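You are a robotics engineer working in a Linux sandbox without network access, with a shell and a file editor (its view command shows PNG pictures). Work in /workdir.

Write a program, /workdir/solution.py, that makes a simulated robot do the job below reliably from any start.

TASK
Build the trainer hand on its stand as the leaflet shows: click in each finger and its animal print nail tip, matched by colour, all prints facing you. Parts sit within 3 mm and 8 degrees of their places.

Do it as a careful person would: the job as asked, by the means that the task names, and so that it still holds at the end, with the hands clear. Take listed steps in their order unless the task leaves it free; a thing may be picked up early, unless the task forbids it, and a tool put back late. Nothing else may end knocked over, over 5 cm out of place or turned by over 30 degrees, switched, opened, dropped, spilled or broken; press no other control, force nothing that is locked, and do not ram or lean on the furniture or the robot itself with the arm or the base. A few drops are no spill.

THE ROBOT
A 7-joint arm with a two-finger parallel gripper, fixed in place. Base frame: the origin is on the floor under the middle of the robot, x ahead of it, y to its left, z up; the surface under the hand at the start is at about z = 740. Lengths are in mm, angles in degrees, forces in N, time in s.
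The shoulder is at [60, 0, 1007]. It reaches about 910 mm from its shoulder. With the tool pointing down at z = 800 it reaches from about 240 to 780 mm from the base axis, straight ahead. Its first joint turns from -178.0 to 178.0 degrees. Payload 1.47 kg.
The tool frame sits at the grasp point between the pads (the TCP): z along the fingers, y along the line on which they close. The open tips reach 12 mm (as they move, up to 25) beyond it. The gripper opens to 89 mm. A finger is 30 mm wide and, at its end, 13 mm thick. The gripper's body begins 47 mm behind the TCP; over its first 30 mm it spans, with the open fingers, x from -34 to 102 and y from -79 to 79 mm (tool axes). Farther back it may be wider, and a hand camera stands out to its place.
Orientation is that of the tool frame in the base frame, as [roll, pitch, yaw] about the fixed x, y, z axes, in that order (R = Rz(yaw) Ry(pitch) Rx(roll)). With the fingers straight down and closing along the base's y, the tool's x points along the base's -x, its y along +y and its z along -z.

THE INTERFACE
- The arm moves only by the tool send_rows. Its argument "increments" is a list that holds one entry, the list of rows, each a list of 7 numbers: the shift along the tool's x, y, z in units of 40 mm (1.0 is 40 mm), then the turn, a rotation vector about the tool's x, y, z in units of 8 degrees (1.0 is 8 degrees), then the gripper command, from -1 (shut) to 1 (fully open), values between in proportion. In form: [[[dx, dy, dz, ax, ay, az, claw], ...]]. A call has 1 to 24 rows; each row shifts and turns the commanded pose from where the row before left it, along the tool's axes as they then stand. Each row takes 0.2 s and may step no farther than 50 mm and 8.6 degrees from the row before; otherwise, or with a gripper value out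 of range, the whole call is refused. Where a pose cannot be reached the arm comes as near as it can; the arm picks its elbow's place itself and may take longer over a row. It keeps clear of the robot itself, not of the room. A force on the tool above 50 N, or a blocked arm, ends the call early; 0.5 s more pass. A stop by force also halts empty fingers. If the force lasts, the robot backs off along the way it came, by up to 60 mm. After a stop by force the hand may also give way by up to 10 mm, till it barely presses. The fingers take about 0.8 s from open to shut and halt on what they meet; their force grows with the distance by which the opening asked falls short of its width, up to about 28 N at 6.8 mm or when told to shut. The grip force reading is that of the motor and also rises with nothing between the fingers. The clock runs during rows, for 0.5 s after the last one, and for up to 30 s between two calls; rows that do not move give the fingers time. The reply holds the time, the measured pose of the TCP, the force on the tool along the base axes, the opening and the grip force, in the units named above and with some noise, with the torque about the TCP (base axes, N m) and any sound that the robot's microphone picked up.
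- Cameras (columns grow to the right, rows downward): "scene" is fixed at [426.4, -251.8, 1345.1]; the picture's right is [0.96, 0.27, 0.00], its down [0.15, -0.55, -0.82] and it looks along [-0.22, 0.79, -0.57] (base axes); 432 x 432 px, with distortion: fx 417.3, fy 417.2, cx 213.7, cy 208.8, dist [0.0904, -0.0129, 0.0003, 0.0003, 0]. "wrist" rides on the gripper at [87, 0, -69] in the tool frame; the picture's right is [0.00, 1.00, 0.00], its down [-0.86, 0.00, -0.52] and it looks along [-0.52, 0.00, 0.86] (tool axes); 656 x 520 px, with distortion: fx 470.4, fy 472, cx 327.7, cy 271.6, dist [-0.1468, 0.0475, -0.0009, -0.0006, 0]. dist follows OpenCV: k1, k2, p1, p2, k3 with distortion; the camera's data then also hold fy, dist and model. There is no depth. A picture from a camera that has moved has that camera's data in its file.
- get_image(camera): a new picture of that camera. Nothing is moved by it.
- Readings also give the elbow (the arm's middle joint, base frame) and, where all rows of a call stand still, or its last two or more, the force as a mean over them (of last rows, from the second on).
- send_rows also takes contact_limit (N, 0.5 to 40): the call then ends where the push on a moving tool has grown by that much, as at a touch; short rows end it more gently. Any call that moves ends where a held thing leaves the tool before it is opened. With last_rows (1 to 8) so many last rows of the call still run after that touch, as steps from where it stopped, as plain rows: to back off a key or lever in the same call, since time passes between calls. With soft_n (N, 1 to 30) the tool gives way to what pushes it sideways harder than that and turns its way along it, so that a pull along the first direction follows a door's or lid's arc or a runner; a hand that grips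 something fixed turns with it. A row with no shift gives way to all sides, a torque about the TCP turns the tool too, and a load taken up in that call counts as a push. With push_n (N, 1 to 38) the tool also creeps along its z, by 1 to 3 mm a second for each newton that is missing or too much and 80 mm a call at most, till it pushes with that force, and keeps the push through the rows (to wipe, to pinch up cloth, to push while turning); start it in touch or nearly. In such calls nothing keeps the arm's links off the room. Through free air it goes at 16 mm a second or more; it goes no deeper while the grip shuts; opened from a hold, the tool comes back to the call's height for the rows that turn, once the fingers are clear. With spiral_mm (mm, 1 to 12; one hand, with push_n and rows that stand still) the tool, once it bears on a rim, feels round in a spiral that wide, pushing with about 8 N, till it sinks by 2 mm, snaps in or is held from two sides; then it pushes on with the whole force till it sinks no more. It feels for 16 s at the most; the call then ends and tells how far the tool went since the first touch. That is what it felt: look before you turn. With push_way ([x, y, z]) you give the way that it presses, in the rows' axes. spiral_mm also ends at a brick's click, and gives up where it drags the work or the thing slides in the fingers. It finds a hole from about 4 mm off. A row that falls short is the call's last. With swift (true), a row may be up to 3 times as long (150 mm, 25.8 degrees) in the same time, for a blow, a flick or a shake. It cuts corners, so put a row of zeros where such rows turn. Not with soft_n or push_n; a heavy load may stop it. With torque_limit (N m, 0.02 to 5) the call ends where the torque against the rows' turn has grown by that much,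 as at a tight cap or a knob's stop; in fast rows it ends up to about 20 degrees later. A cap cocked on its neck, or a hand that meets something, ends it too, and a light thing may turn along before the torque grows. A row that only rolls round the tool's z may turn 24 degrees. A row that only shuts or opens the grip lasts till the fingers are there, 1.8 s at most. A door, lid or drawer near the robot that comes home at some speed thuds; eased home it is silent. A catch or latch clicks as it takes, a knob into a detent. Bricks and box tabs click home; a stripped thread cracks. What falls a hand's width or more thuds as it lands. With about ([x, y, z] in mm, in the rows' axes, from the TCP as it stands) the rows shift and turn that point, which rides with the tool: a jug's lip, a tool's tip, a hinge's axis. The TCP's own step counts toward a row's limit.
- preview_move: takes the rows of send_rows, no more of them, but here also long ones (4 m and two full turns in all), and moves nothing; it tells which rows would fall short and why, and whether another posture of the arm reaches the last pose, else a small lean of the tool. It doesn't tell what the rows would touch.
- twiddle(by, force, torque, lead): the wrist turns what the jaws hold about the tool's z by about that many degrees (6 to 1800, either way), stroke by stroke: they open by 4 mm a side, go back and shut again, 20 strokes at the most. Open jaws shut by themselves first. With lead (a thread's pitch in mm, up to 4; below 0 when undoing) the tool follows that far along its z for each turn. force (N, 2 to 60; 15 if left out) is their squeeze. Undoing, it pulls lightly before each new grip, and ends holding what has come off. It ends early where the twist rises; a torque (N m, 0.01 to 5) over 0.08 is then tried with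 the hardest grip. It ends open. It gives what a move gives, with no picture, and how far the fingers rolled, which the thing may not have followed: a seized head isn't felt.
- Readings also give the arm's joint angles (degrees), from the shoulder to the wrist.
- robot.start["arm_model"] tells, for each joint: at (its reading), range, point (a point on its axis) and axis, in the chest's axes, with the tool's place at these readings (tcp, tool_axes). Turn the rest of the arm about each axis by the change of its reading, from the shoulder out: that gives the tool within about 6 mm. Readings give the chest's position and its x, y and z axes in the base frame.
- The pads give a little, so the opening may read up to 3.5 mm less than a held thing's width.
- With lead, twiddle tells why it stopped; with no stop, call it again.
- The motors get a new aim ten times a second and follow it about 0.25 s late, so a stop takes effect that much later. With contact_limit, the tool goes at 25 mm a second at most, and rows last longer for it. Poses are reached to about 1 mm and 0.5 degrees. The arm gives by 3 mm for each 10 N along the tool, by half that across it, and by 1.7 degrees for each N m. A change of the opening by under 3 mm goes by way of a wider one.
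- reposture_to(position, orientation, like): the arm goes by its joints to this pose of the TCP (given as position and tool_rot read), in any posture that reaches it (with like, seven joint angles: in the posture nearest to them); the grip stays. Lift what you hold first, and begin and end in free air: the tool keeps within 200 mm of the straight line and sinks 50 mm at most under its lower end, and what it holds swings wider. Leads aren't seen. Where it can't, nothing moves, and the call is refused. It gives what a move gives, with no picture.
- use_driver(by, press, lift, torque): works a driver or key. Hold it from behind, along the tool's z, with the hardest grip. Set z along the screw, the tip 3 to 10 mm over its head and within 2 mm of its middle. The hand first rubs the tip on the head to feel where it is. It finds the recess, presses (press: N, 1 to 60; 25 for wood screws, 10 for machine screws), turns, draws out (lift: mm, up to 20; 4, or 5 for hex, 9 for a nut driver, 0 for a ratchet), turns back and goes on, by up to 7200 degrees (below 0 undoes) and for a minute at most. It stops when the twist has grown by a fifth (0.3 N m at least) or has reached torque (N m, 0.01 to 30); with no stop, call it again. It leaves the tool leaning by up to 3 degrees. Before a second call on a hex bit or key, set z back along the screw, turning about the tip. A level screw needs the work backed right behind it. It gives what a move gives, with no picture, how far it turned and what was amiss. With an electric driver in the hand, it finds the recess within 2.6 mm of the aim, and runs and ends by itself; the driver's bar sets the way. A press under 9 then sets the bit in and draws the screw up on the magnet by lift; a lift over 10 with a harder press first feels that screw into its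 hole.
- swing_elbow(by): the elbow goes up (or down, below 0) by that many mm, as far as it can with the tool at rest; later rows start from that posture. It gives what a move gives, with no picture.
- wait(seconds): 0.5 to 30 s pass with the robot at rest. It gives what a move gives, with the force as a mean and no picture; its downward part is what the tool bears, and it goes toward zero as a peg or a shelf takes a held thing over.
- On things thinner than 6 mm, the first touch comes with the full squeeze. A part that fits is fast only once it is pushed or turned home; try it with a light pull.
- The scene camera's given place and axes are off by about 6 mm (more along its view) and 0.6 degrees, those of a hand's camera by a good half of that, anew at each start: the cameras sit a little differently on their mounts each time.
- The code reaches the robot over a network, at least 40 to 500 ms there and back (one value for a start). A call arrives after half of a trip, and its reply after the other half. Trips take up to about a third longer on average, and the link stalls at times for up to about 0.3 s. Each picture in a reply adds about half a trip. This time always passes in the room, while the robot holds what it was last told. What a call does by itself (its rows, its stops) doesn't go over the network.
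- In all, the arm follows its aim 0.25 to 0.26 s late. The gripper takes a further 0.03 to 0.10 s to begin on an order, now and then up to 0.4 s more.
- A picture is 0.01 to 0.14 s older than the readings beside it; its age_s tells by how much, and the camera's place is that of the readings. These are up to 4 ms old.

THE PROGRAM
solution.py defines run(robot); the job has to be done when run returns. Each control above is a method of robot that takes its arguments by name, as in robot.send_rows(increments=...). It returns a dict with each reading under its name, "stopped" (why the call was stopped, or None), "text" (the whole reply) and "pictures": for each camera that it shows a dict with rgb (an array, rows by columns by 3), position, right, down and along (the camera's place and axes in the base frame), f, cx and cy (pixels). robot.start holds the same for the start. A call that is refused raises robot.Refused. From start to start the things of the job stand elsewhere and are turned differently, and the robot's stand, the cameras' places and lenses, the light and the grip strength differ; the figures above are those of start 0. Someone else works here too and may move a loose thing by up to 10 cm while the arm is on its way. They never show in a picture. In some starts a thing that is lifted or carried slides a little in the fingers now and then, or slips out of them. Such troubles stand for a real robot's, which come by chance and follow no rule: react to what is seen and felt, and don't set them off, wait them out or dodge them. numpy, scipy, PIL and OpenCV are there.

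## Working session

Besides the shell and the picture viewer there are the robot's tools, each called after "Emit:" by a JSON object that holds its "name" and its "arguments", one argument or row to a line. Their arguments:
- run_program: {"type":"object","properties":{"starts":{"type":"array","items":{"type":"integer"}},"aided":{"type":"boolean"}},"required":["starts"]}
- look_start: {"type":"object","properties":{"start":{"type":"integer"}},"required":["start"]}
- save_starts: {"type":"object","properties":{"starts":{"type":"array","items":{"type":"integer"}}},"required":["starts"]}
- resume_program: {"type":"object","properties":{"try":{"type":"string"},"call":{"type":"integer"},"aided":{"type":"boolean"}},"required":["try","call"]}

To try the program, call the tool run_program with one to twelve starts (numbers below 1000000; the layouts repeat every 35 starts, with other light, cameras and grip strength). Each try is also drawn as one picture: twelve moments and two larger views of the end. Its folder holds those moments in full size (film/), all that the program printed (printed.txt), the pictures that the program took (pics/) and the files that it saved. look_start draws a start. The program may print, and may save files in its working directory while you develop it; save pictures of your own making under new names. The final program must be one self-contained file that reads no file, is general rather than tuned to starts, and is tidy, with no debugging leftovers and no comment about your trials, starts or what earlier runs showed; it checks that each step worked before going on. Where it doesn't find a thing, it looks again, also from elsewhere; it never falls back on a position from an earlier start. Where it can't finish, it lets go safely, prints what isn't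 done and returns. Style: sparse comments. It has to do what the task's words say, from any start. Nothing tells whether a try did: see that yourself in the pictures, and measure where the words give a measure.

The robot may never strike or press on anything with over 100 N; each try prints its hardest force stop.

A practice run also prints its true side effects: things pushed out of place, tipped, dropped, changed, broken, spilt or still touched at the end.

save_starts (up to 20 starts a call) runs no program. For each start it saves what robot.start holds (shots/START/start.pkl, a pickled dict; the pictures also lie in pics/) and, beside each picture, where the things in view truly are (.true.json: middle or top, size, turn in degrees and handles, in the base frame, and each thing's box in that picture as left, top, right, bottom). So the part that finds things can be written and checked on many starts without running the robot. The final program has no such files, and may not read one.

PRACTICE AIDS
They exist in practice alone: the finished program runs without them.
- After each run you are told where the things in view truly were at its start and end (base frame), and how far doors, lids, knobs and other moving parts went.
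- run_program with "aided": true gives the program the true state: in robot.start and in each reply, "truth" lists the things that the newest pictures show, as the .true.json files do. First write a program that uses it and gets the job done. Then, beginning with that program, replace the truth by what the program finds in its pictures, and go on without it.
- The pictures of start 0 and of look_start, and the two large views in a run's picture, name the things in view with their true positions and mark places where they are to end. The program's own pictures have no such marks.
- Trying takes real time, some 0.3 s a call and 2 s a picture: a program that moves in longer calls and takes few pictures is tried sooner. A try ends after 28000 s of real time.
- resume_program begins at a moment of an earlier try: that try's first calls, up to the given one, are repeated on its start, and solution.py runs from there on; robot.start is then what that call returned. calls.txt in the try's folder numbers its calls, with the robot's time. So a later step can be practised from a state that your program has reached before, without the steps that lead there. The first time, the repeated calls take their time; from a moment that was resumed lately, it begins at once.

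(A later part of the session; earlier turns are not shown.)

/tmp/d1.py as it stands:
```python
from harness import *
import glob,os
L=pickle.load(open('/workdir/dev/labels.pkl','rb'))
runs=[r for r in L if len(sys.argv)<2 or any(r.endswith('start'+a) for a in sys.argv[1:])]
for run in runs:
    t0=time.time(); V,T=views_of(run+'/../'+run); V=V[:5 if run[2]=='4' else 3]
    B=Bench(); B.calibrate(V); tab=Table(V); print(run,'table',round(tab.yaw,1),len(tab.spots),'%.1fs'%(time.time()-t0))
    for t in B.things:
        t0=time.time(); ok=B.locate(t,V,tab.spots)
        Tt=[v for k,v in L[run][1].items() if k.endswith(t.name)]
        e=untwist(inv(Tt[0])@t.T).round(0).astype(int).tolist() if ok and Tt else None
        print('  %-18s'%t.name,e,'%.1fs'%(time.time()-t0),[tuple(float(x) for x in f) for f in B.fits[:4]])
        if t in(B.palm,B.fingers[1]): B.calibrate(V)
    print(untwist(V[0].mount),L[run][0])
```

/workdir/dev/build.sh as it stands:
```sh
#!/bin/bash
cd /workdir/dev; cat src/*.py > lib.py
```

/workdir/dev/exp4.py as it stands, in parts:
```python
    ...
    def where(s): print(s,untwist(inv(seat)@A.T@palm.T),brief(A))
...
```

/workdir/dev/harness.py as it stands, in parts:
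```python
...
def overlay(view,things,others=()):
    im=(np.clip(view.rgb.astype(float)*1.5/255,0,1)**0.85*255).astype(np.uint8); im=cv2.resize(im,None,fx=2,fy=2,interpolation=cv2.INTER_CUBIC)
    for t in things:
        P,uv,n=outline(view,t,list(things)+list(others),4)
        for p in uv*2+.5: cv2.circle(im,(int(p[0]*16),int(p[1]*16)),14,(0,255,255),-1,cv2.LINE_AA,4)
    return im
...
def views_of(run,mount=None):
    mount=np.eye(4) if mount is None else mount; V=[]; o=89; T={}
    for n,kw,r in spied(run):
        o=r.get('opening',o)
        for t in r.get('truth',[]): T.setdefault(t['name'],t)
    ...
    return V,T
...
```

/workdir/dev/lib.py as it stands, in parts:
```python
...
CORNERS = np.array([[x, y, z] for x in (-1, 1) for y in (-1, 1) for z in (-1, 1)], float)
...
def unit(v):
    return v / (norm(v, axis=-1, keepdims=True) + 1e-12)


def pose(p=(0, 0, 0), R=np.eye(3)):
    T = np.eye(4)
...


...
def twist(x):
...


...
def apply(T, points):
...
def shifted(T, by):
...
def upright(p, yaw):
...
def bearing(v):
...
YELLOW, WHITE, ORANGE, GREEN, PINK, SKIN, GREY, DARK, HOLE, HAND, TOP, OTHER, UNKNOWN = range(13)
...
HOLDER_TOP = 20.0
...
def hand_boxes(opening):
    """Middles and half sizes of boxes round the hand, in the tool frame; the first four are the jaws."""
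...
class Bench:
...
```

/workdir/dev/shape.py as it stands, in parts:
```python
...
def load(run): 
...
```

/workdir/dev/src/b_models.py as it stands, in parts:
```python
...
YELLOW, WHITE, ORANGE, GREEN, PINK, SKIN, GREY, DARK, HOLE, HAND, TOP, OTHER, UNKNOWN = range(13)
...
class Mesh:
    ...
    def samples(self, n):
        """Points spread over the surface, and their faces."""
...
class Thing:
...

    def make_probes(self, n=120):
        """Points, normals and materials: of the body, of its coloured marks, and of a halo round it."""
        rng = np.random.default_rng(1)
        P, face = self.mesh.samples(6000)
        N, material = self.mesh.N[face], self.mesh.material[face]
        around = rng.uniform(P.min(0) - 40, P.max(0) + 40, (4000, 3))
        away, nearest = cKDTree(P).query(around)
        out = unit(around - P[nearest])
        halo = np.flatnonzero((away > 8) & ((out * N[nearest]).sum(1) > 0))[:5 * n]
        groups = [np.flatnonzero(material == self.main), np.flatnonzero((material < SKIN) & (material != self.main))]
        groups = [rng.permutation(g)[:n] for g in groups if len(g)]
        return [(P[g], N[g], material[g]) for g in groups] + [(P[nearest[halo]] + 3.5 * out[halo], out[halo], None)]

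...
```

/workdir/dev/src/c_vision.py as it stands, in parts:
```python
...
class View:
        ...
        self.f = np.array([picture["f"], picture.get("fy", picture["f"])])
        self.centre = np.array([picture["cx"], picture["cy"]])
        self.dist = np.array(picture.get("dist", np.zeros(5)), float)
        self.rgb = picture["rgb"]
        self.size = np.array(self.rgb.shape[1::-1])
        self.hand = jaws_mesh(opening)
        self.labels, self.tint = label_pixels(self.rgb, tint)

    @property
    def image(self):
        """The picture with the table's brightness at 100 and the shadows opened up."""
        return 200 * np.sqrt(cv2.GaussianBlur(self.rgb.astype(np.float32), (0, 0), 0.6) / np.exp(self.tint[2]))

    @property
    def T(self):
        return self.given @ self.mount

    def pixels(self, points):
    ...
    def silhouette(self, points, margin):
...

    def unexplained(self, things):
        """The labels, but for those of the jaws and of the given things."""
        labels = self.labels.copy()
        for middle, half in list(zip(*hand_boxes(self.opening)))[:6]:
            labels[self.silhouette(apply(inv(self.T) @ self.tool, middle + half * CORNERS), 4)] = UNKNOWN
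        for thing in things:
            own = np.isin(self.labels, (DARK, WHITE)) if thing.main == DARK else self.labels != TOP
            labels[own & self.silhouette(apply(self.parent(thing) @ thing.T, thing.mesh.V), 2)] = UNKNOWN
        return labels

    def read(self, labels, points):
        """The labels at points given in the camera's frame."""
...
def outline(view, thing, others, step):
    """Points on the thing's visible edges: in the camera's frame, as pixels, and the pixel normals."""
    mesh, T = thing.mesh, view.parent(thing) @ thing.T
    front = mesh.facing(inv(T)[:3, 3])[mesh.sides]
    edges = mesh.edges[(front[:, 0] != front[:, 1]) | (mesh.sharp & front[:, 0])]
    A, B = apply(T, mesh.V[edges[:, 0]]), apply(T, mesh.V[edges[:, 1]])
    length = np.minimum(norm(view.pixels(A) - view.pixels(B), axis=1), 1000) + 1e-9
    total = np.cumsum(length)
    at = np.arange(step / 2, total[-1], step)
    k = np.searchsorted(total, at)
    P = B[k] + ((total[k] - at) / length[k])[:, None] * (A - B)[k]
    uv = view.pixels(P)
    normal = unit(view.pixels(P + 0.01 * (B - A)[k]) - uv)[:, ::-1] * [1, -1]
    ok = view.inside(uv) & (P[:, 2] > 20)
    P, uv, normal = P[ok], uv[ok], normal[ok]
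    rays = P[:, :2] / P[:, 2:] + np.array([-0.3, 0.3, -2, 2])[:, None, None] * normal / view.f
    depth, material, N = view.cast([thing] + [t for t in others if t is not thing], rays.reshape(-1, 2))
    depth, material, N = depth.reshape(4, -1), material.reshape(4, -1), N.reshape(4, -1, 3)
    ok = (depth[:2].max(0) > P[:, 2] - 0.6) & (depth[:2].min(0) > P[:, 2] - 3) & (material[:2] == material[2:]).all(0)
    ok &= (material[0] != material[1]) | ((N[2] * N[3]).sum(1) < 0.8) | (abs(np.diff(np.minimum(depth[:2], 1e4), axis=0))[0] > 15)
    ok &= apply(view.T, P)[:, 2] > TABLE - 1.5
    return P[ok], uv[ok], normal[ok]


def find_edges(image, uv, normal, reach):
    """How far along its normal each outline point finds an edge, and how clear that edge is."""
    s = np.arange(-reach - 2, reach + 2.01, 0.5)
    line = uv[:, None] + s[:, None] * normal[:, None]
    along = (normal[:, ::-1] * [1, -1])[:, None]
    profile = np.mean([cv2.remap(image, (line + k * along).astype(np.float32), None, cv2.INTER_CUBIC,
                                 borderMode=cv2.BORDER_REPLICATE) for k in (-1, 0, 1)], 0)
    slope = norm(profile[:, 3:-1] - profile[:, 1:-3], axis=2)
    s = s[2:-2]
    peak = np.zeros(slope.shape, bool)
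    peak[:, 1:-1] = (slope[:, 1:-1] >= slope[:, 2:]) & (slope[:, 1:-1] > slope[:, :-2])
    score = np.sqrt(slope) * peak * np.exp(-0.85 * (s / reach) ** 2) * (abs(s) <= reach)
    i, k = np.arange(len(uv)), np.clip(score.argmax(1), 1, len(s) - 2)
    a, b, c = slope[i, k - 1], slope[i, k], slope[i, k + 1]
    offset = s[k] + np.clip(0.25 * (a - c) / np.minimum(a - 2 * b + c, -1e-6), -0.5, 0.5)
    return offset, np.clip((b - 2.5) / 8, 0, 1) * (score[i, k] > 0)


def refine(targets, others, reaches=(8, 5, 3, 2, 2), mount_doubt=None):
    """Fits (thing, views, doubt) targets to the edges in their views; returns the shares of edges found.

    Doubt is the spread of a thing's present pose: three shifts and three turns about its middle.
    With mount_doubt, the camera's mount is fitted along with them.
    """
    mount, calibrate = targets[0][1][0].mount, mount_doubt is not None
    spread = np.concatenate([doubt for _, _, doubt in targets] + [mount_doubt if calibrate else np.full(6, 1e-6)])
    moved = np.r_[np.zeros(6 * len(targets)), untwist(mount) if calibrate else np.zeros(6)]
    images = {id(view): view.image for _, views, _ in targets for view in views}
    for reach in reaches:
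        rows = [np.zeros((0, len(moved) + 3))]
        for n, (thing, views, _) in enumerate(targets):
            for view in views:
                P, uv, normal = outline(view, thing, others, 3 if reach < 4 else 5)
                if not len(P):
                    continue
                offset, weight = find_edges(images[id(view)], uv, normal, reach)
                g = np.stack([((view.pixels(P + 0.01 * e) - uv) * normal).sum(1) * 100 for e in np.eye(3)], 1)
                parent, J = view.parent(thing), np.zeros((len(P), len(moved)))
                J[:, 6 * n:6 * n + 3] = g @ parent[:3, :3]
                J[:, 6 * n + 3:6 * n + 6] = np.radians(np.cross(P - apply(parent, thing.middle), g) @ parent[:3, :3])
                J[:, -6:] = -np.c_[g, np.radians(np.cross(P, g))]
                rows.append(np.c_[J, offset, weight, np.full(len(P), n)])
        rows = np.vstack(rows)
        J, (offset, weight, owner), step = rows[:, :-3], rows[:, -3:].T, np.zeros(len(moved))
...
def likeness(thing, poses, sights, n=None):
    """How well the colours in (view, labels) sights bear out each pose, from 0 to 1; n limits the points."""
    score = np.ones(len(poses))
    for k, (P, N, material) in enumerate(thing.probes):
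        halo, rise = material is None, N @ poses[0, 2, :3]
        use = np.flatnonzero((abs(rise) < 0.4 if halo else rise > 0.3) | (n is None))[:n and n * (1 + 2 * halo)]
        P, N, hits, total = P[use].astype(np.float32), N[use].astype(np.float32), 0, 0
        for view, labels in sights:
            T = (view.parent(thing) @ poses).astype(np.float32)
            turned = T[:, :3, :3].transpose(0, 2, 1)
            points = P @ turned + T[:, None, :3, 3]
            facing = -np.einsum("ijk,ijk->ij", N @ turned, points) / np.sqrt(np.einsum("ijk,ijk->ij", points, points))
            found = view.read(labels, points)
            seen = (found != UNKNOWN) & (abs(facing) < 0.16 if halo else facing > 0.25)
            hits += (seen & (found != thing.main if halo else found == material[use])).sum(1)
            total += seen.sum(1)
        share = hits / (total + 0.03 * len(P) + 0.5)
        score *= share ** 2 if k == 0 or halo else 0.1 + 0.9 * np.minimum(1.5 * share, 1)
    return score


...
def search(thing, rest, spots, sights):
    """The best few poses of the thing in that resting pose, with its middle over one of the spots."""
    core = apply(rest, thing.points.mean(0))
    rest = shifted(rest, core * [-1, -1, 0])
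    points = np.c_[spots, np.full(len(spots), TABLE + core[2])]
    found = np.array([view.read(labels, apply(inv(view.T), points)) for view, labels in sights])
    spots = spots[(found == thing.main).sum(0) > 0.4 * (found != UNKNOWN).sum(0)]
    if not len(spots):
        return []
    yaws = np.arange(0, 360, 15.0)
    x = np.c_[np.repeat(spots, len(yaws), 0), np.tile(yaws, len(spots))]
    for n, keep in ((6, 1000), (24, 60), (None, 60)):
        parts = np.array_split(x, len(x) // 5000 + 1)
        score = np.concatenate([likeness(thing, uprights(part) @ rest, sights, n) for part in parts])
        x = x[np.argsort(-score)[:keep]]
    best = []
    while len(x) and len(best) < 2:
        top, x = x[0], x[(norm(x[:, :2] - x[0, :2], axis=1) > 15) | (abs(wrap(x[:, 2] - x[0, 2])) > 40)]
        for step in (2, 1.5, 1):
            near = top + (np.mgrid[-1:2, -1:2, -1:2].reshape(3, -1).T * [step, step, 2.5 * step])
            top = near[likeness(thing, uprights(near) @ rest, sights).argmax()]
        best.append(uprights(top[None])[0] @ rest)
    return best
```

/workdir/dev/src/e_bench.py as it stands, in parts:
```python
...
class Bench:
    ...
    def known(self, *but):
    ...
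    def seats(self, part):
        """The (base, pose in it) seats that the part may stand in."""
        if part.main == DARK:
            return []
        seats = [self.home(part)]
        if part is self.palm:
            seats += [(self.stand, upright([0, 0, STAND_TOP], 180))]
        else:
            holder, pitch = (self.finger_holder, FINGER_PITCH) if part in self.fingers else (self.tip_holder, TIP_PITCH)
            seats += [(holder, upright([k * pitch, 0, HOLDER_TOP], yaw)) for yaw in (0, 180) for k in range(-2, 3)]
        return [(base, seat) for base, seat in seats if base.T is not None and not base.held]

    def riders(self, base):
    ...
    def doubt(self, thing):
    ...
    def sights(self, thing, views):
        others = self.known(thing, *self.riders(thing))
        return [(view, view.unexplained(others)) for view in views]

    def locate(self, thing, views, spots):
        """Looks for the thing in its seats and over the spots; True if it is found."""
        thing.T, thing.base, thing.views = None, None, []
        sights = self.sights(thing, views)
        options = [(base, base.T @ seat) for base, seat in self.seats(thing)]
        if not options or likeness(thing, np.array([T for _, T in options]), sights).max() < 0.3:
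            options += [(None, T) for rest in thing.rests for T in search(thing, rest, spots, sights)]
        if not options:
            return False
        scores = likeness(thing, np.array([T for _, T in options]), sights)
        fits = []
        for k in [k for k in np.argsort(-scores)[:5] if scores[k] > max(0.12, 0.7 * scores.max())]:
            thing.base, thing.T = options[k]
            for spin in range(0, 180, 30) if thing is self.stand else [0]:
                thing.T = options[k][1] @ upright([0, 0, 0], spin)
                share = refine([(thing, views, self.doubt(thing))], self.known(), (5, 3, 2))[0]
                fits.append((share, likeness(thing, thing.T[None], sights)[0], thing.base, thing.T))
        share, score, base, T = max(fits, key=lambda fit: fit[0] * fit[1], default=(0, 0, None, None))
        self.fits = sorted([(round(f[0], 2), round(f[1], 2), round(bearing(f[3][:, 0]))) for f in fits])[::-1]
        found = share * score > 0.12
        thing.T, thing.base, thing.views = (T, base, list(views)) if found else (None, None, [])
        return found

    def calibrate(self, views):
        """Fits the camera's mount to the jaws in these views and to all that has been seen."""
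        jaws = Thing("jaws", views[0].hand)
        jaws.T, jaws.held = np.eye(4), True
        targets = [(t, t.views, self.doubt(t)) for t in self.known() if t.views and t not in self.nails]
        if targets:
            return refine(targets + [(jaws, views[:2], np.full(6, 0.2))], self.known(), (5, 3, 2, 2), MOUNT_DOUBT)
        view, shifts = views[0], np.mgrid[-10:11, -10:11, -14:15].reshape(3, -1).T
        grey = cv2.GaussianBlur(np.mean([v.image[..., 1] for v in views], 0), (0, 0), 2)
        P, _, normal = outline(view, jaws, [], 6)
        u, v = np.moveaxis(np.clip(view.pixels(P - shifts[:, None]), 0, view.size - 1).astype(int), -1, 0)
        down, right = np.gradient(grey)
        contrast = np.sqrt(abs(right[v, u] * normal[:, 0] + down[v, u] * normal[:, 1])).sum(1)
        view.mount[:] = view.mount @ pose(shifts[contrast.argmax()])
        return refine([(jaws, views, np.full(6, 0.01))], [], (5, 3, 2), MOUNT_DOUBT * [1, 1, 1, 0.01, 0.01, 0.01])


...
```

```bash
cd /workdir/dev; python3 - <<'E'
s=open('src/b_models.py').read()
i,j=s.index("    def make_probes"),s.index("    @property\n    def middle")
s=s[:i]+'''    def make_probes(self, n=150):
        """Points, normals and materials: of the body, of its coloured marks, and of a halo round it."""
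        rng = np.random.default_rng(1)
        P, face = self.mesh.samples(8000)
        N, material, tree = self.mesh.N[face], self.mesh.material[face], cKDTree(P)
        bare = tree.query(P + 8 * N)[0] > 6.5
        groups = [bare & (material == self.main), bare & (material < SKIN) & (material != self.main)]
        groups = [rng.permutation(np.flatnonzero(g))[:n] for g in groups if g.any()]
        out = unit(rng.normal(size=(5 * n, 3)))
        corners = self.mesh.V[np.argmax(out @ self.mesh.V.T, 1)]
        around = self.mesh.middle + 1.5 * (rng.permutation(P)[:5 * n] - self.mesh.middle) + self.mesh.radius * out
        away, nearest = tree.query(around)
        halo = np.flatnonzero(away > 0.3 * self.mesh.radius)
        out = unit(around - P[nearest])[halo]
        return [(P[g], N[g], material[g]) for g in groups] + [(P[nearest[halo]] + 3.5 * out, out, None)]

'''.replace("        corners = self.mesh.V[np.argmax(out @ self.mesh.V.T, 1)]\n","")+s[j:]
open('src/b_models.py','w').write(s)
s=open('src/c_vision.py').read()
s=s.replace('''    spots = spots[(found == thing.main).sum(0) > 0.4 * (found != UNKNOWN).sum(0)]
    if not len(spots):
        return []
''','''    likely = spots[(found == thing.main).sum(0) > 0.4 * (found != UNKNOWN).sum(0)]
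    if not len(likely):
        return []
    spots = spots[cKDTree(likely).query(spots, distance_upper_bound=15)[0] < 15] if thing.main == DARK else likely
''')
s=s.replace('''    def unexplained(self, things):
        """The labels, but for those of the jaws and of the given things."""
        labels = self.labels.copy()
        for middle, half in list(zip(*hand_boxes(self.opening)))[:6]:
            labels[self.silhouette(apply(inv(self.T) @ self.tool, middle + half * CORNERS), 4)] = UNKNOWN
''','''    def unexplained(self, things):
        """The labels, but for those of the jaws and of the given things."""
        labels = self.labels.copy()
        for box in self.hand.V.reshape(-1, 16, 3):
            labels[self.silhouette(apply(inv(self.T) @ self.tool, box), 5)] = UNKNOWN
''')
open('src/c_vision.py','w').write(s)
s=open('src/e_bench.py').read()
s=s.replace('''        others = self.known(thing, *self.riders(thing))
        return [(view, view.unexplained(others)) for view in views]
''','''        sights = [(view, view.unexplained(self.known(thing))) for view in views]
        if thing.main == DARK:
            for _, labels in sights:
                labels[(labels <= SKIN) & (labels != WHITE)] = UNKNOWN
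        return sights
''')
s=s.replace("max(0.12, 0.7 * scores.max())","max(0.08, 0.6 * scores.max())")
open('src/e_bench.py','w').write(s)
E
./build.sh; sed -i 's/for t in B.things:/for t in B.things[:9]:/' /tmp/d1.py; (/tmp/py /tmp/d1.py 11 13 15 17 24 32 4 5 35 36 > /tmp/o1.txt &  /tmp/py /tmp/d1.py 37 38 41 42 47 51 55 61 65 66 > /tmp/o2.txt; wait); cat > /tmp/sum.py <<'E'
import re,collections
S=collections.defaultdict(list)
for l in open('/tmp/o1.txt').readlines()+open('/tmp/o2.txt').readlines():
    if l.startswith('01'): run=l.split()[0][4:]; continue
    m=re.match(r'  (.{18}) (None|\[.*?\]) ([\d.]+)s (.*)',l)
    if not m: continue
    n,e,t,f=m.groups(); e=eval(e); f=eval(f); n=n.strip()
    sym=n in('stand','finger holder','tip holder')
    bad=e is None or max(map(abs,e[:3]))>3 or max(map(abs,e[3:5]))>8 or (min(abs(e[5]),180-abs(e[5])) if sym else abs(e[5]))>10
    if bad: print(run,l.rstrip()[:150])
    else: S[n].append((*max(f,key=lambda x:x[0]*x[1])[:2],float(t)))
import numpy as np
for n,v in S.items(): print(n,len(v),np.min(v,0),np.median(v,0))
E
python3 /tmp/sum.py
```

```text
start13   stand              None 1.5s [(0.29, 0.15, -4.0), (0.28, 0.13, -94.0), (0.26, 0.14, -125.0), (0.25, 0.14, -64.0)]
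start13   palm               None 2.0s [(0.36, 0.09, 55.0), (0.27, 0.06, -175.0), (0.15, 0.08, -36.0)]
start13   thumb              None 2.5s [(0.48, 0.07, 21.0), (0.32, 0.06, 14.0), (0.28, 0.09, -155.0), (0.28, 0.08, 156.0)]
start13   middle finger      None 2.2s [(0.54, 0.14, -151.0), (0.33, 0.19, 4.0), (0.33, 0.17, -119.0), (0.07, 0.18, -165.0)]
start13   ring finger        None 2.2s [(0.84, 0.13, -46.0), (0.34, 0.09, 68.0), (0.32, 0.09, -112.0), (0.26, 0.11, 74.0)]
start15   stand              [3, 0, 0, 0, 0, 50] 1.5s [(0.72, 0.64, -117.0), (0.7, 0.68, 94.0), (0.7, 0.65, -1.0), (0.7, 0.65, -60.0)]
start15   palm               [-2, 9, 0, 0, 0, 9] 1.7s [(0.43, 0.29, -165.0)]
start15   middle finger      [0, 2, 0, -2, -1, 179] 0.1s [(0.91, 0.41, -43.0), (0.81, 0.46, 136.0)]
start15   index finger       [-2, 0, 0, 6, 0, -61] 1.5s [(0.95, 0.66, -138.0), (0.91, 0.71, -128.0), (0.79, 0.63, -135.0), (0.75, 0.66, 22.0)]
start17   stand              [1, 2, 0, 0, 0, 73] 1.8s [(0.95, 0.47, -76.0), (0.93, 0.51, 165.0), (0.92, 0.55, 116.0), (0.92, 0.46, -165.0)]
start17   tip holder         None 0.9s [(0.27, 0.17, 73.0), (0.26, 0.26, -60.0)]
start17   palm               None 2.2s [(0.42, 0.09, 45.0), (0.3, 0.09, -107.0), (0.29, 0.08, -120.0)]
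start17   middle finger      None 2.8s [(0.57, 0.16, 155.0), (0.43, 0.22, -177.0), (0.4, 0.23, -163.0), (0.37, 0.32, -164.0)]
start17   ring finger        None 2.8s [(0.82, 0.1, -45.0), (0.57, 0.09, 21.0), (0.17, 0.11, 19.0), (0.17, 0.11, -173.0)]
start24   stand              [3, 1, 0, 0, 0, -115] 1.7s [(0.74, 0.66, -93.0), (0.74, 0.62, -168.0), (0.74, 0.56, -2.0), (0.73, 0.66, 163.0)]
start24   palm               None 2.7s [(0.32, 0.08, -175.0), (0.28, 0.09, -42.0), (0.25, 0.1, -79.0), (0.24, 0.11, -111.0)]
start24   index finger       [2, 0, -1, 7, 1, -55] 2.5s [(0.86, 0.7, 51.0), (0.85, 0.69, 53.0), (0.84, 0.71, 60.0), (0.71, 0.63, -144.0)]
start32   stand              [0, -1, 0, 0, 0, -120] 1.6s [(0.92, 0.53, 60.0), (0.9, 0.54, 90.0), (0.9, 0.54, 89.0), (0.89, 0.55, 148.0)]
start32   palm               None 2.5s [(0.35, 0.09, 65.0), (0.17, 0.11, -117.0)]
start32   thumb              [-1, 0, 0, 9, -1, -53] 2.9s [(0.9, 0.56, 157.0), (0.8, 0.65, 176.0), (0.69, 0.52, -67.0)]
start32   little finger      [1, 0, -2, 6, 1, 54] 2.5s [(0.89, 0.77, 29.0), (0.87, 0.74, 41.0), (0.65, 0.45, -120.0), (0.58, 0.64, -109.0)]
start4   stand              [3, 3, 0, 0, 0, 18] 2.9s [(0.73, 0.57, 117.0), (0.72, 0.62, 99.0), (0.72, 0.59, -123.0), (0.7, 0.65, 86.0)]
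start4   tip holder         [-5, 3, 0, 0, 0, 179] 1.6s [(0.71, 0.62, 124.0), (0.71, 0.54, -56.0)]
start4   middle finger      [-2, 0, 1, -1, 1, 179] 3.5s [(0.6, 0.33, 137.0), (0.43, 0.23, 2.0), (0.36, 0.21, 5.0), (0.28, 0.2, -32.0)]
start4   ring finger        None 3.0s [(0.42, 0.09, -17.0), (0.41, 0.18, 110.0), (0.37, 0.14, -62.0), (0.35, 0.19, -69.0)]
start5   stand              [-1, 0, 0, 0, 0, -12] 2.1s [(0.83, 0.48, -59.0), (0.83, 0.37, 165.0), (0.83, 0.37, -105.0), (0.8, 0.42, 91.0)]
start5   palm               None 3.6s [(0.29, 0.08, -150.0), (0.27, 0.08, -77.0), (0.18, 0.07, -63.0), (0.12, 0.09, -103.0)]
start5   thumb              None 3.9s [(0.49, 0.06, -173.0), (0.48, 0.06, 100.0), (0.45, 0.04, -19.0), (0.31, 0.08, -123.0)]
start5   middle finger      [-3, 0, 0, 2, 0, -179] 0.2s [(0.94, 0.35, -57.0), (0.87, 0.45, 124.0)]
start5   little finger      [1, 2, -3, -10, -2, -59] 3.6s [(0.78, 0.34, 6.0), (0.74, 0.35, 8.0), (0.66, 0.36, 29.0), (0.52, 0.32, -127.0)]
start5   index finger       None 3.2s [(0.39, 0.21, -103.0), (0.35, 0.23, -106.0), (0.27, 0.27, 120.0), (0.27, 0.25, 130.0)]
start35   middle finger      [-1, 0, 0, -2, -1, 180] 0.3s [(0.85, 0.36, -45.0), (0.82, 0.41, 135.0)]
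start35   ring finger        [0, -15, -8, -88, -40, 37] 5.0s [(0.44, 0.22, -180.0), (0.43, 0.25, 117.0), (0.37, 0.35, 4.0), (0.37, 0.22, -2.0)]
start36   palm               None 4.5s []
start36   middle finger      [1, -1, 0, -2, 0, 180] 0.2s [(0.93, 0.56, -45.0), (0.91, 0.58, 135.0)]
start37   stand              [-2, 1, 0, 0, 0, -131] 2.5s [(0.7, 0.74, 97.0), (0.7, 0.72, 38.0), (0.69, 0.75, 58.0), (0.69, 0.72, -53.0)]
start37   palm               None 3.0s [(0.42, 0.23, -84.0)]
start37   middle finger      [0, 1, 0, 2, -1, -179] 0.2s [(0.98, 0.47, 136.0), (0.85, 0.48, -44.0)]
start37   index finger       [0, -1, -3, 4, -1, -56] 3.1s [(0.93, 0.79, -32.0), (0.9, 0.75, -39.0), (0.77, 0.74, -43.0), (0.69, 0.79, 121.0)]
start38   palm               None 3.1s [(0.34, 0.09, -97.0), (0.28, 0.07, -105.0), (0.26, 0.07, 22.0), (0.2, 0.09, -68.0)]
start38   index finger       [0, -1, 0, 4, -1, -56] 3.4s [(0.92, 0.8, -38.0), (0.92, 0.71, -44.0), (0.83, 0.73, -46.0), (0.7, 0.77, 119.0)]
start41   palm               [-4, 0, -1, 0, 0, 0] 3.3s [(0.91, 0.45, 116.0)]
start41   thumb              [12, 1, 8, -33, -47, 46] 3.8s [(0.99, 0.75, 93.0), (0.67, 0.58, 49.0), (0.62, 0.58, -174.0), (0.61, 0.7, 65.0)]
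start41   middle finger      [-1, 1, 1, -2, 0, 179] 0.2s [(0.93, 0.51, 134.0), (0.93, 0.5, -45.0)]
start42   stand              [4, 0, 0, 0, 0, -1] 3.0s [(0.71, 0.75, 23.0), (0.69, 0.72, 82.0), (0.67, 0.73, -8.0), (0.66, 0.74, 143.0)]
start42   finger holder      [2, 4, 0, 0, 0, 0] 1.9s [(0.72, 0.76, -45.0), (0.72, 0.74, 135.0)]
start42   tip holder         [4, 1, 0, 0, 0, 180] 1.5s [(0.97, 0.68, -15.0), (0.96, 0.72, 165.0)]
start42   index finger       [-1, 1, -1, 3, 0, -59] 3.2s [(0.93, 0.71, -138.0), (0.91, 0.78, -134.0), (0.82, 0.72, -136.0), (0.72, 0.78, 26.0)]
start47   stand              [1, 0, 0, 0, 0, -25] 2.7s [(0.79, 0.57, -67.0), (0.78, 0.67, 92.0), (0.78, 0.61, -179.0), (0.77, 0.65, 172.0)]
start47   palm               [7, -1, 0, 0, 0, -1] 4.6s [(0.5, 0.27, -104.0)]
start47   middle finger      [3, -16, -7, -51, -79, -3] 5.4s [(0.49, 0.36, 17.0), (0.43, 0.28, -176.0), (0.42, 0.34, -171.0), (0.31, 0.2, -160.0)]
start47   index finger       [0, -1, 0, 5, 0, -59] 5.1s [(0.96, 0.75, -179.0), (0.87, 0.84, -170.0), (0.8, 0.73, -178.0), (0.72, 0.7, -7.0)]
start51   stand              [-1, 1, 0, 0, 0, 74] 4.2s [(0.79, 0.7, -28.0), (0.78, 0.75, -58.0), (0.78, 0.73, -30.0), (0.77, 0.76, 33.0)]
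start51   middle finger      [0, 2, 0, -3, -1, 180] 0.5s [(0.95, 0.49, 135.0), (0.92, 0.46, -44.0)]
start55   stand              [-1, 1, 0, 0, 0, -45] 4.7s [(0.6, 0.72, 74.0), (0.6, 0.72, 5.0), (0.59, 0.78, -85.0), (0.59, 0.72, -26.0)]
start55   thumb              [-1, -1, -1, 6, -1, -55] 5.6s [(0.93, 0.71, -125.0), (0.85, 0.79, -112.0), (0.63, 0.58, -105.0), (0.53, 0.7, 20.0)]
start55   middle finger      [0, 0, 1, -3, 1, 179] 0.4s [(0.94, 0.63, 134.0), (0.89, 0.49, -45.0)]
start55   little finger      [1, 0, -1, 5, 1, 52] 5.2s [(0.87, 0.84, 24.0), (0.82, 0.79, 35.0), (0.65, 0.62, -125.0), (0.62, 0.69, -112.0)]
start61   stand              [2, 2, 0, 0, 0, 22] 4.4s [(0.73, 0.66, -179.0), (0.73, 0.65, 130.0), (0.72, 0.63, 9.0), (0.71, 0.67, 100.0)]
start61   palm               None 3.6s [(0.47, 0.16, -94.0), (0.38, 0.09, -145.0), (0.36, 0.1, -118.0)]
start61   middle finger      [0, 1, 0, 1, 0, -179] 0.3s [(0.93, 0.29, -46.0), (0.85, 0.35, 134.0)]
start61   ring finger        None 4.4s [(0.53, 0.12, 175.0), (0.51, 0.15, -10.0), (0.5, 0.15, -174.0), (0.38, 0.15, 180.0)]
start61   little finger      [0, 0, 0, 8, 0, 59] 3.9s [(0.92, 0.76, 74.0), (0.87, 0.82, 65.0), (0.72, 0.46, -89.0), (0.68, 0.67, -78.0)]
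start61   index finger       [-1, 0, -1, 4, -1, -59] 3.8s [(0.95, 0.68, -135.0), (0.86, 0.79, -130.0), (0.82, 0.71, -135.0), (0.67, 0.62, 33.0)]
start65   stand              [1, 0, 0, 0, 0, 169] 2.7s [(0.78, 0.62, -126.0), (0.78, 0.57, 174.0), (0.78, 0.56, 169.0), (0.78, 0.56, -131.0)]
start65   palm               None 2.9s [(0.44, 0.11, -79.0)]
start65   middle finger      None 4.4s [(0.34, 0.27, 174.0), (0.3, 0.31, -177.0), (0.28, 0.33, -3.0), (0.27, 0.25, 172.0)]
start65   ring finger        [-1, -16, -10, 45, -100, -98] 3.9s [(0.46, 0.28, 167.0), (0.4, 0.23, -16.0), (0.38, 0.24, -2.0), (0.24, 0.25, 162.0)]
start65   index finger       [-1, 0, 3, 7, 1, -54] 3.9s [(0.94, 0.68, -8.0), (0.85, 0.77, -1.0), (0.81, 0.74, -10.0), (0.62, 0.75, 152.0)]
start66   stand              [-1, -2, 0, 0, 0, -81] 2.8s [(0.83, 0.53, -170.0), (0.82, 0.62, 132.0), (0.8, 0.54, -158.0), (0.79, 0.62, 142.0)]
start66   middle finger      [-1, 1, 0, 2, 0, -180] 0.2s [(0.97, 0.42, -54.0), (0.9, 0.56, 126.0)]
start66   index finger       [-1, -1, 0, 3, -1, -60] 3.0s [(0.95, 0.78, -121.0), (0.91, 0.84, -116.0), (0.83, 0.78, -121.0), (0.73, 0.79, 43.0)]
stand 5 [0.74 0.66 1.5 ] [0.82 0.68 3.4 ]
finger holder 19 [0.58 0.56 1.  ] [0.76 0.71 1.8 ]
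tip holder 17 [0.66 0.34 0.7 ] [0.84 0.65 1.5 ]
palm 7 [0.64 0.34 2.2 ] [0.82 0.42 3.5 ]
thumb 15 [0.72 0.39 1.9 ] [0.94 0.63 3.8 ]
middle finger 5 [0.9  0.39 0.1 ] [0.93 0.5  0.1 ]
ring finger 14 [0.82 0.18 0.1 ] [0.915 0.45  0.2  ]
little finger 16 [0.7  0.39 0.2 ] [0.94  0.725 3.05 ]
index finger 10 [0.82 0.5  1.5 ] [0.94 0.72 2.85]
```

```bash
cd /workdir/dev; python3 - <<'E'
s=open('src/c_vision.py').read()
s=s.replace("in the camera's frame, as pixels, and the pixel normals.","in the camera's frame, as pixels, their normals, the materials beside them.")
s=s.replace("return P[ok], uv[ok], normal[ok]\n","return P[ok], uv[ok], normal[ok], material[:2, ok]\n")
i,j=s.index("def find_edges"),s.index("def refine")
s=s[:i]+'''def find_edges(view, image, uv, normal, materials, reach):
    """How far along its normal each outline point finds an edge of the right colours, and how clear that is."""
    s = np.arange(-reach - 3, reach + 3.01, 0.5)
    line = (uv[:, None] + s[:, None] * normal[:, None]).astype(np.float32)
    along = (normal[:, ::-1] * [1, -1])[:, None].astype(np.float32)
    profile = np.mean([cv2.remap(image, line + k * along, None, cv2.INTER_CUBIC, borderMode=cv2.BORDER_REPLICATE)
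                       for k in (-1, 0, 1)], 0)
    slope = norm(profile[:, 7:-5] - profile[:, 5:-7], axis=2)
    labels = cv2.remap(view.labels, line, None, cv2.INTER_NEAREST, borderMode=cv2.BORDER_REPLICATE)
    sides = []
    for own, other, starts in ((0, 1, (0, 2)), (1, 0, (10, 12))):
        own, other = materials[own, :, None], materials[other, :, None]
        fits = np.where(own < 0, (labels != other) & ((labels != DARK) | (other != HAND)), (labels == own) | (own > DARK))
        fits |= (own == GREY) & ((labels == WHITE) | (labels == DARK)) | (own == DARK) & (labels == WHITE)
        sides.append(np.any([fits[:, k:k + slope.shape[1]] for k in starts], 0))
    s, gate = s[6:-6], 0.2 + 0.8 * (sides[0] & sides[1])
    peak = np.zeros(slope.shape, bool)
    peak[:, 1:-1] = (slope[:, 1:-1] >= slope[:, 2:]) & (slope[:, 1:-1] > slope[:, :-2])
    score = np.sqrt(slope) * peak * gate * np.exp(-0.7 * (s / reach) ** 2)
    i, k = np.arange(len(uv)), np.clip(score.argmax(1), 1, len(s) - 2)
    a, b, c = slope[i, k - 1], slope[i, k], slope[i, k + 1]
    offset = s[k] + np.clip(0.25 * (a - c) / np.minimum(a - 2 * b + c, -1e-6), -0.5, 0.5)
    return offset, np.clip((b - 2.5) / 8, 0, 1) * gate[i, k] * (score[i, k] > 0)


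'''+s[j:]
s=s.replace("P, uv, normal = outline(","P, uv, normal, materials = outline(").replace("find_edges(images[id(view)], uv, normal, reach)","find_edges(view, images[id(view)], uv, normal, materials, reach + 0.5)")
s=s.replace("for step in (2, 1.5, 1):","for step in (3, 2, 1.5, 1):")
open('src/c_vision.py','w').write(s)
s=open('harness.py').read().replace("P,uv,n=outline","P,uv,n,_=outline"); open('harness.py','w').write(s)
s=open('src/e_bench.py').read()
s=s.replace("P, _, normal = outline(","P, _, normal, _ = outline(")
s=s.replace('''        sights = [(view, view.unexplained(self.known(thing))) for view in views]
''','''        others = [t for t in self.known(thing) if t.main != DARK or thing.main == DARK]
        sights = [(view, view.unexplained(others)) for view in views]
''')
s=s.replace("seats += [(holder, upright([k * pitch, 0, HOLDER_TOP], yaw)) for yaw in (0, 180) for k in range(-2, 3)]","seats += [(holder, pose([k * pitch, 0, HOLDER_TOP])) for k in range(-2, 3)]")
i,j=s.index("        fits = []"),s.index("    def calibrate")
s=s[:i]+'''        fits = []
        for k in [k for k in np.argsort(-scores)[:6] if scores[k] > max(0.08, 0.6 * scores.max())]:
            thing.base, thing.T = options[k]
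            share = refine([(thing, views, self.doubt(thing))], self.known(), (10, 6, 3, 2))[0]
            fits.append((share, likeness(thing, thing.T[None], sights)[0], thing.base, thing.T))
        share, score, base, T = max(fits, key=lambda fit: fit[0] + 0.15 * fit[1], default=(0, 0, None, None))
        self.fits = sorted([(round(f[0], 2), round(f[1], 2), round(bearing(f[3][:, 0]))) for f in fits])[::-1]
        if share < 0.45 or score < 0.15:
            thing.T, thing.base = None, None
            return False
        backwards = thing.main == DARK and T[:2, 1] @ T[:2, 3] < 0
        thing.T, thing.base, thing.views = T @ upright([0, 0, 0], 180 * backwards), base, list(views)
        return True

'''+s[j:]
open('src/e_bench.py','w').write(s)
E
./build.sh; sed -i 's/if t in(B.palm,B.fingers\[1\])/if t in(B.finger_holder,B.fingers[1])/' /tmp/d1.py; sed -i "s/(min(abs(e\[5\]),180-abs(e\[5\])) if sym else abs(e\[5\]))>10/(0 if n=='stand' else abs(e[5]))>10/; s/key=lambda x:x\[0\]\*x\[1\]/key=lambda x:x[0]/; s/e\[:3\]))>3/e[:3]))>4/" /tmp/sum.py; cat > /tmp/all.sh <<'E'
(/tmp/py /tmp/d1.py 11 13 15 17 24 32 4 5 35 36 > /tmp/o1.txt &  /tmp/py /tmp/d1.py 37 38 41 42 47 51 55 61 65 66 > /tmp/o2.txt; wait); python3 /tmp/sum.py
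E
OMP_NUM_THREADS=1 OPENBLAS_NUM_THREADS=1 bash /tmp/all.sh
```

```text
start13   stand              None 1.2s [(0.14, 0.17, -154.0), (0.02, 0.24, -110.0)]
start13   thumb              None 2.0s [(0.31, 0.07, 21.0), (0.1, 0.08, 158.0)]
start15   palm               None 2.1s [(0.31, 0.14, -148.0), (0.15, 0.06, -159.0)]
start17   tip holder         None 0.9s [(0.28, 0.23, -57.0), (0.15, 0.16, 60.0)]
start17   palm               None 2.4s [(0.08, 0.06, -133.0), (0.06, 0.09, -100.0), (0.06, 0.07, 16.0)]
start32   palm               None 3.5s [(0.17, 0.09, 63.0), (0.08, 0.08, -143.0), (0.03, 0.1, -122.0)]
start32   little finger      [0, -1, -2, 6, 1, 54] 3.4s [(0.85, 0.77, 29.0), (0.85, 0.72, 41.0), (0.55, 0.64, -109.0), (0.55, 0.61, 19.0)]
start4   little finger      [0, -2, -5, 6, 2, 55] 2.5s [(0.86, 0.71, 1.0), (0.84, 0.63, 16.0), (0.51, 0.62, -131.0), (0.49, 0.43, -148.0)]
start5   palm               None 2.2s [(0.31, 0.23, 24.0)]
start5   thumb              None 2.7s [(0.29, 0.06, 91.0), (0.23, 0.06, -175.0), (0.15, 0.07, -127.0), (0.06, 0.08, -15.0)]
start36   palm               None 4.1s [(0.14, 0.07, 124.0), (0.06, 0.09, -69.0)]
start37   palm               None 3.6s [(0.42, 0.33, -86.0), (0.08, 0.09, 87.0), (0.08, 0.06, 113.0)]
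start37   index finger       [1, -1, -3, 4, -1, -57] 3.8s [(0.91, 0.8, -31.0), (0.91, 0.77, -39.0), (0.75, 0.74, -42.0), (0.65, 0.8, 120.0)]
start38   palm               None 3.7s [(0.12, 0.07, 16.0), (0.08, 0.09, -89.0), (0.05, 0.06, -122.0), (0.04, 0.09, -53.0)]
start38   index finger       [0, -1, 0, 4, -1, -57] 3.7s [(0.93, 0.71, -44.0), (0.92, 0.81, -38.0), (0.84, 0.74, -46.0), (0.71, 0.78, 120.0)]
start41   thumb              [12, 1, 8, -33, -47, 45] 4.0s [(0.94, 0.76, 92.0), (0.6, 0.58, 175.0), (0.56, 0.59, 54.0), (0.51, 0.73, 61.0)]
start55   little finger      [0, 0, -1, 5, 1, 54] 4.4s [(0.83, 0.84, 24.0), (0.8, 0.79, 35.0), (0.59, 0.62, 22.0), (0.57, 0.79, -108.0)]
start61   palm               None 4.5s [(0.08, 0.06, -163.0), (0.06, 0.07, -133.0), (0.05, 0.08, -142.0), (0.03, 0.08, -114.0)]
stand 19 [0.59 0.49 1.1 ] [0.74 0.67 2.3 ]
finger holder 20 [0.52 0.55 1.1 ] [0.695 0.725 2.05 ]
tip holder 19 [0.62 0.35 0.7 ] [0.85 0.67 1.5 ]
palm 12 [0.74 0.32 2.  ] [0.83  0.425 3.35 ]
thumb 17 [0.82 0.39 2.  ] [0.85 0.63 3.7 ]
middle finger 20 [0.77 0.57 0.1 ] [0.89  0.675 0.1  ]
ring finger 20 [0.74 0.38 0.1 ] [0.855 0.635 0.1  ]
little finger 17 [0.68 0.3  0.2 ] [0.89 0.74 3.5 ]
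index finger 18 [0.78 0.61 0.1 ] [0.905 0.72  3.55 ]
```

```bash
cd /workdir/dev; python3 - <<'E'
s=open('src/c_vision.py').read()
s=s.replace("if halo else rise > 0.3) | (n is None))[:n and n * (1 + 2 * halo)]","if halo else rise > -0.2) | (n is None))[:n and n * (1 + halo)]")
s=s.replace("((6, 1000), (24, 60), (None, 60))","((10, 1500), (40, 60), (None, 60))")
s=s.replace("if thing.main == DARK else likely","if thing.mesh.radius > 60 else likely")
open('src/c_vision.py','w').write(s)
E
./build.sh; sed -i 's/exec python3/OMP_NUM_THREADS=1 OPENBLAS_NUM_THREADS=1 exec python3/' /tmp/py; bash /tmp/all.sh
```

```text
start13   stand              None 1.5s [(0.12, 0.23, -111.0), (0.11, 0.24, 64.0)]
start13   palm               None 7.0s [(0.06, 0.08, 45.0), (0.06, 0.07, 40.0), (0.05, 0.08, -134.0), (0.02, 0.1, -24.0)]
start13   thumb              None 3.6s [(0.18, 0.07, -1.0), (0.14, 0.05, -179.0), (0.13, 0.07, -142.0), (0.12, 0.09, -157.0)]
start15   palm               None 8.1s [(0.19, 0.13, -146.0), (0.14, 0.05, -18.0), (0.07, 0.1, 13.0), (0.02, 0.1, -113.0)]
start17   tip holder         None 1.3s [(0.27, 0.28, -50.0)]
start32   little finger      [0, -1, -2, 6, 1, 54] 3.3s [(0.85, 0.77, 29.0), (0.85, 0.72, 41.0), (0.55, 0.64, -109.0), (0.55, 0.61, 19.0)]
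start4   palm               None 7.9s [(0.21, 0.18, -5.0), (0.19, 0.09, 26.0), (0.09, 0.09, -107.0), (0.06, 0.11, -88.0)]
start4   little finger      [0, -2, -5, 6, 2, 55] 3.9s [(0.86, 0.71, 1.0), (0.84, 0.63, 16.0), (0.51, 0.62, -131.0), (0.49, 0.43, -148.0)]
start5   thumb              None 2.9s [(0.29, 0.06, 91.0), (0.23, 0.06, -175.0), (0.13, 0.08, -173.0)]
start37   index finger       [1, -1, -3, 4, -1, -57] 3.8s [(0.91, 0.8, -31.0), (0.91, 0.77, -39.0), (0.75, 0.74, -42.0), (0.65, 0.8, 120.0)]
start38   index finger       [0, -1, 0, 4, -1, -57] 5.0s [(0.93, 0.71, -44.0), (0.92, 0.81, -38.0), (0.84, 0.74, -46.0), (0.71, 0.78, 120.0)]
start41   thumb              [12, 1, 8, -33, -47, 45] 5.2s [(0.94, 0.76, 92.0), (0.6, 0.58, 175.0), (0.56, 0.59, 54.0), (0.51, 0.73, 61.0)]
start55   little finger      [0, 0, -1, 5, 1, 54] 3.8s [(0.83, 0.84, 24.0), (0.8, 0.79, 35.0), (0.59, 0.62, 22.0), (0.57, 0.79, -108.0)]
stand 19 [0.59 0.49 1.6 ] [0.74 0.67 2.5 ]
finger holder 20 [0.52 0.55 1.4 ] [0.695 0.725 2.2  ]
tip holder 19 [0.62 0.35 0.9 ] [0.85 0.67 1.6 ]
palm 17 [0.72 0.21 6.  ] [0.83 0.43 8.5 ]
thumb 17 [0.82 0.39 2.5 ] [0.85 0.63 3.9 ]
middle finger 20 [0.77 0.57 0.1 ] [0.89  0.675 0.1  ]
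ring finger 20 [0.74 0.38 0.1 ] [0.855 0.635 0.15 ]
little finger 17 [0.68 0.3  0.2 ] [0.89 0.74 3.7 ]
index finger 18 [0.78 0.61 0.1 ] [0.905 0.72  3.7  ]
```

```bash
cd /workdir/dev; cat > /tmp/d3.py <<'E'
from harness import *
L=pickle.load(open('/workdir/dev/labels.pkl','rb')); B=Bench(); t=B.palm
print([len(g[0]) for g in t.probes])
for run in ('013_start4','013_start15','014_start37'):
    V,T=views_of(run+'/../'+run,twist(L[run][0])); S=[(v,v.unexplained([])) for v in V]; print(run)
    Tt=L[run][1]['trainer palm']; c=t.points.mean(0)
    for dy in (-30,-20,-10,0,10,20,30,180):
        best=None
        Ts=np.array([shifted(Tt@pose(c)@upright([0,0,0],dy)@pose(-c),[x,y,0]) for x in range(-12,13,2) for y in range(-12,13,2)])
        sc=likeness(t,Ts,S); k=sc.argmax(); out=[]
        for g in t.probes:
            P,N,m=g; h=tot=0
            for v,lab in S:
                M=inv(v.T)@Ts[k]; p=apply(M,P); f=-((N@M[:3,:3].T)*unit(p)).sum(1); fo=v.read(lab,p); seen=(fo!=UNKNOWN)&(abs(f)<.16 if m is None else f>.25)
                h+=(seen&(fo!=t.main if m is None else fo==m)).sum(); tot+=seen.sum()
            out.append('%d/%d=%.2f'%(h,tot,h/max(tot,1)))
        print(dy,k//13*2-12,k%13*2-12,round(sc[k],2),out)
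E
/tmp/py /tmp/d3.py
```

```text
[150, 150, 624]
013_start4
-30 -4 10 0.13 ['48/60=0.80', '12/26=0.46', '118/168=0.70']
-20 -2 12 0.17 ['54/66=0.82', '16/38=0.42', '123/155=0.79']
-10 0 -8 0.2 ['50/61=0.82', '6/6=1.00', '127/179=0.71']
0 -2 0 0.45 ['57/61=0.93', '23/23=1.00', '135/155=0.87']
10 2 -6 0.18 ['40/54=0.74', '6/6=1.00', '130/169=0.77']
20 2 -12 0.11 ['36/49=0.73', '3/3=1.00', '124/177=0.70']
30 -10 10 0.11 ['30/39=0.77', '8/16=0.50', '94/133=0.71']
180 0 2 0.04 ['58/66=0.88', '4/41=0.10', '83/132=0.63']
013_start15
-30 4 12 0.04 ['42/56=0.75', '7/34=0.21', '97/165=0.59']
-20 0 8 0.07 ['54/66=0.82', '11/37=0.30', '81/142=0.57']
-10 0 10 0.12 ['61/73=0.84', '24/47=0.51', '75/122=0.61']
0 -2 0 0.46 ['67/69=0.97', '37/40=0.93', '109/126=0.87']
10 2 -8 0.37 ['62/73=0.85', '20/25=0.80', '125/144=0.87']
20 4 -8 0.12 ['56/71=0.79', '6/23=0.26', '134/159=0.84']
30 -2 10 0.12 ['43/60=0.72', '13/34=0.38', '121/154=0.79']
180 8 2 0.06 ['57/73=0.78', '5/33=0.15', '114/155=0.74']
014_start37
-30 8 -6 0.07 ['74/111=0.67', '23/96=0.24', '283/403=0.70']
-20 0 -4 0.09 ['80/108=0.74', '18/90=0.20', '296/395=0.75']
-10 -2 -2 0.15 ['93/109=0.85', '29/89=0.33', '266/384=0.69']
0 0 -2 0.41 ['93/99=0.94', '74/90=0.82', '259/341=0.76']
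10 -2 -2 0.16 ['95/112=0.85', '37/91=0.41', '215/320=0.67']
20 -12 -6 0.1 ['74/109=0.68', '32/83=0.39', '226/329=0.69']
30 -8 -4 0.08 ['89/122=0.73', '29/95=0.31', '182/293=0.62']
180 0 4 0.05 ['77/87=0.89', '6/94=0.06', '192/297=0.65']
```

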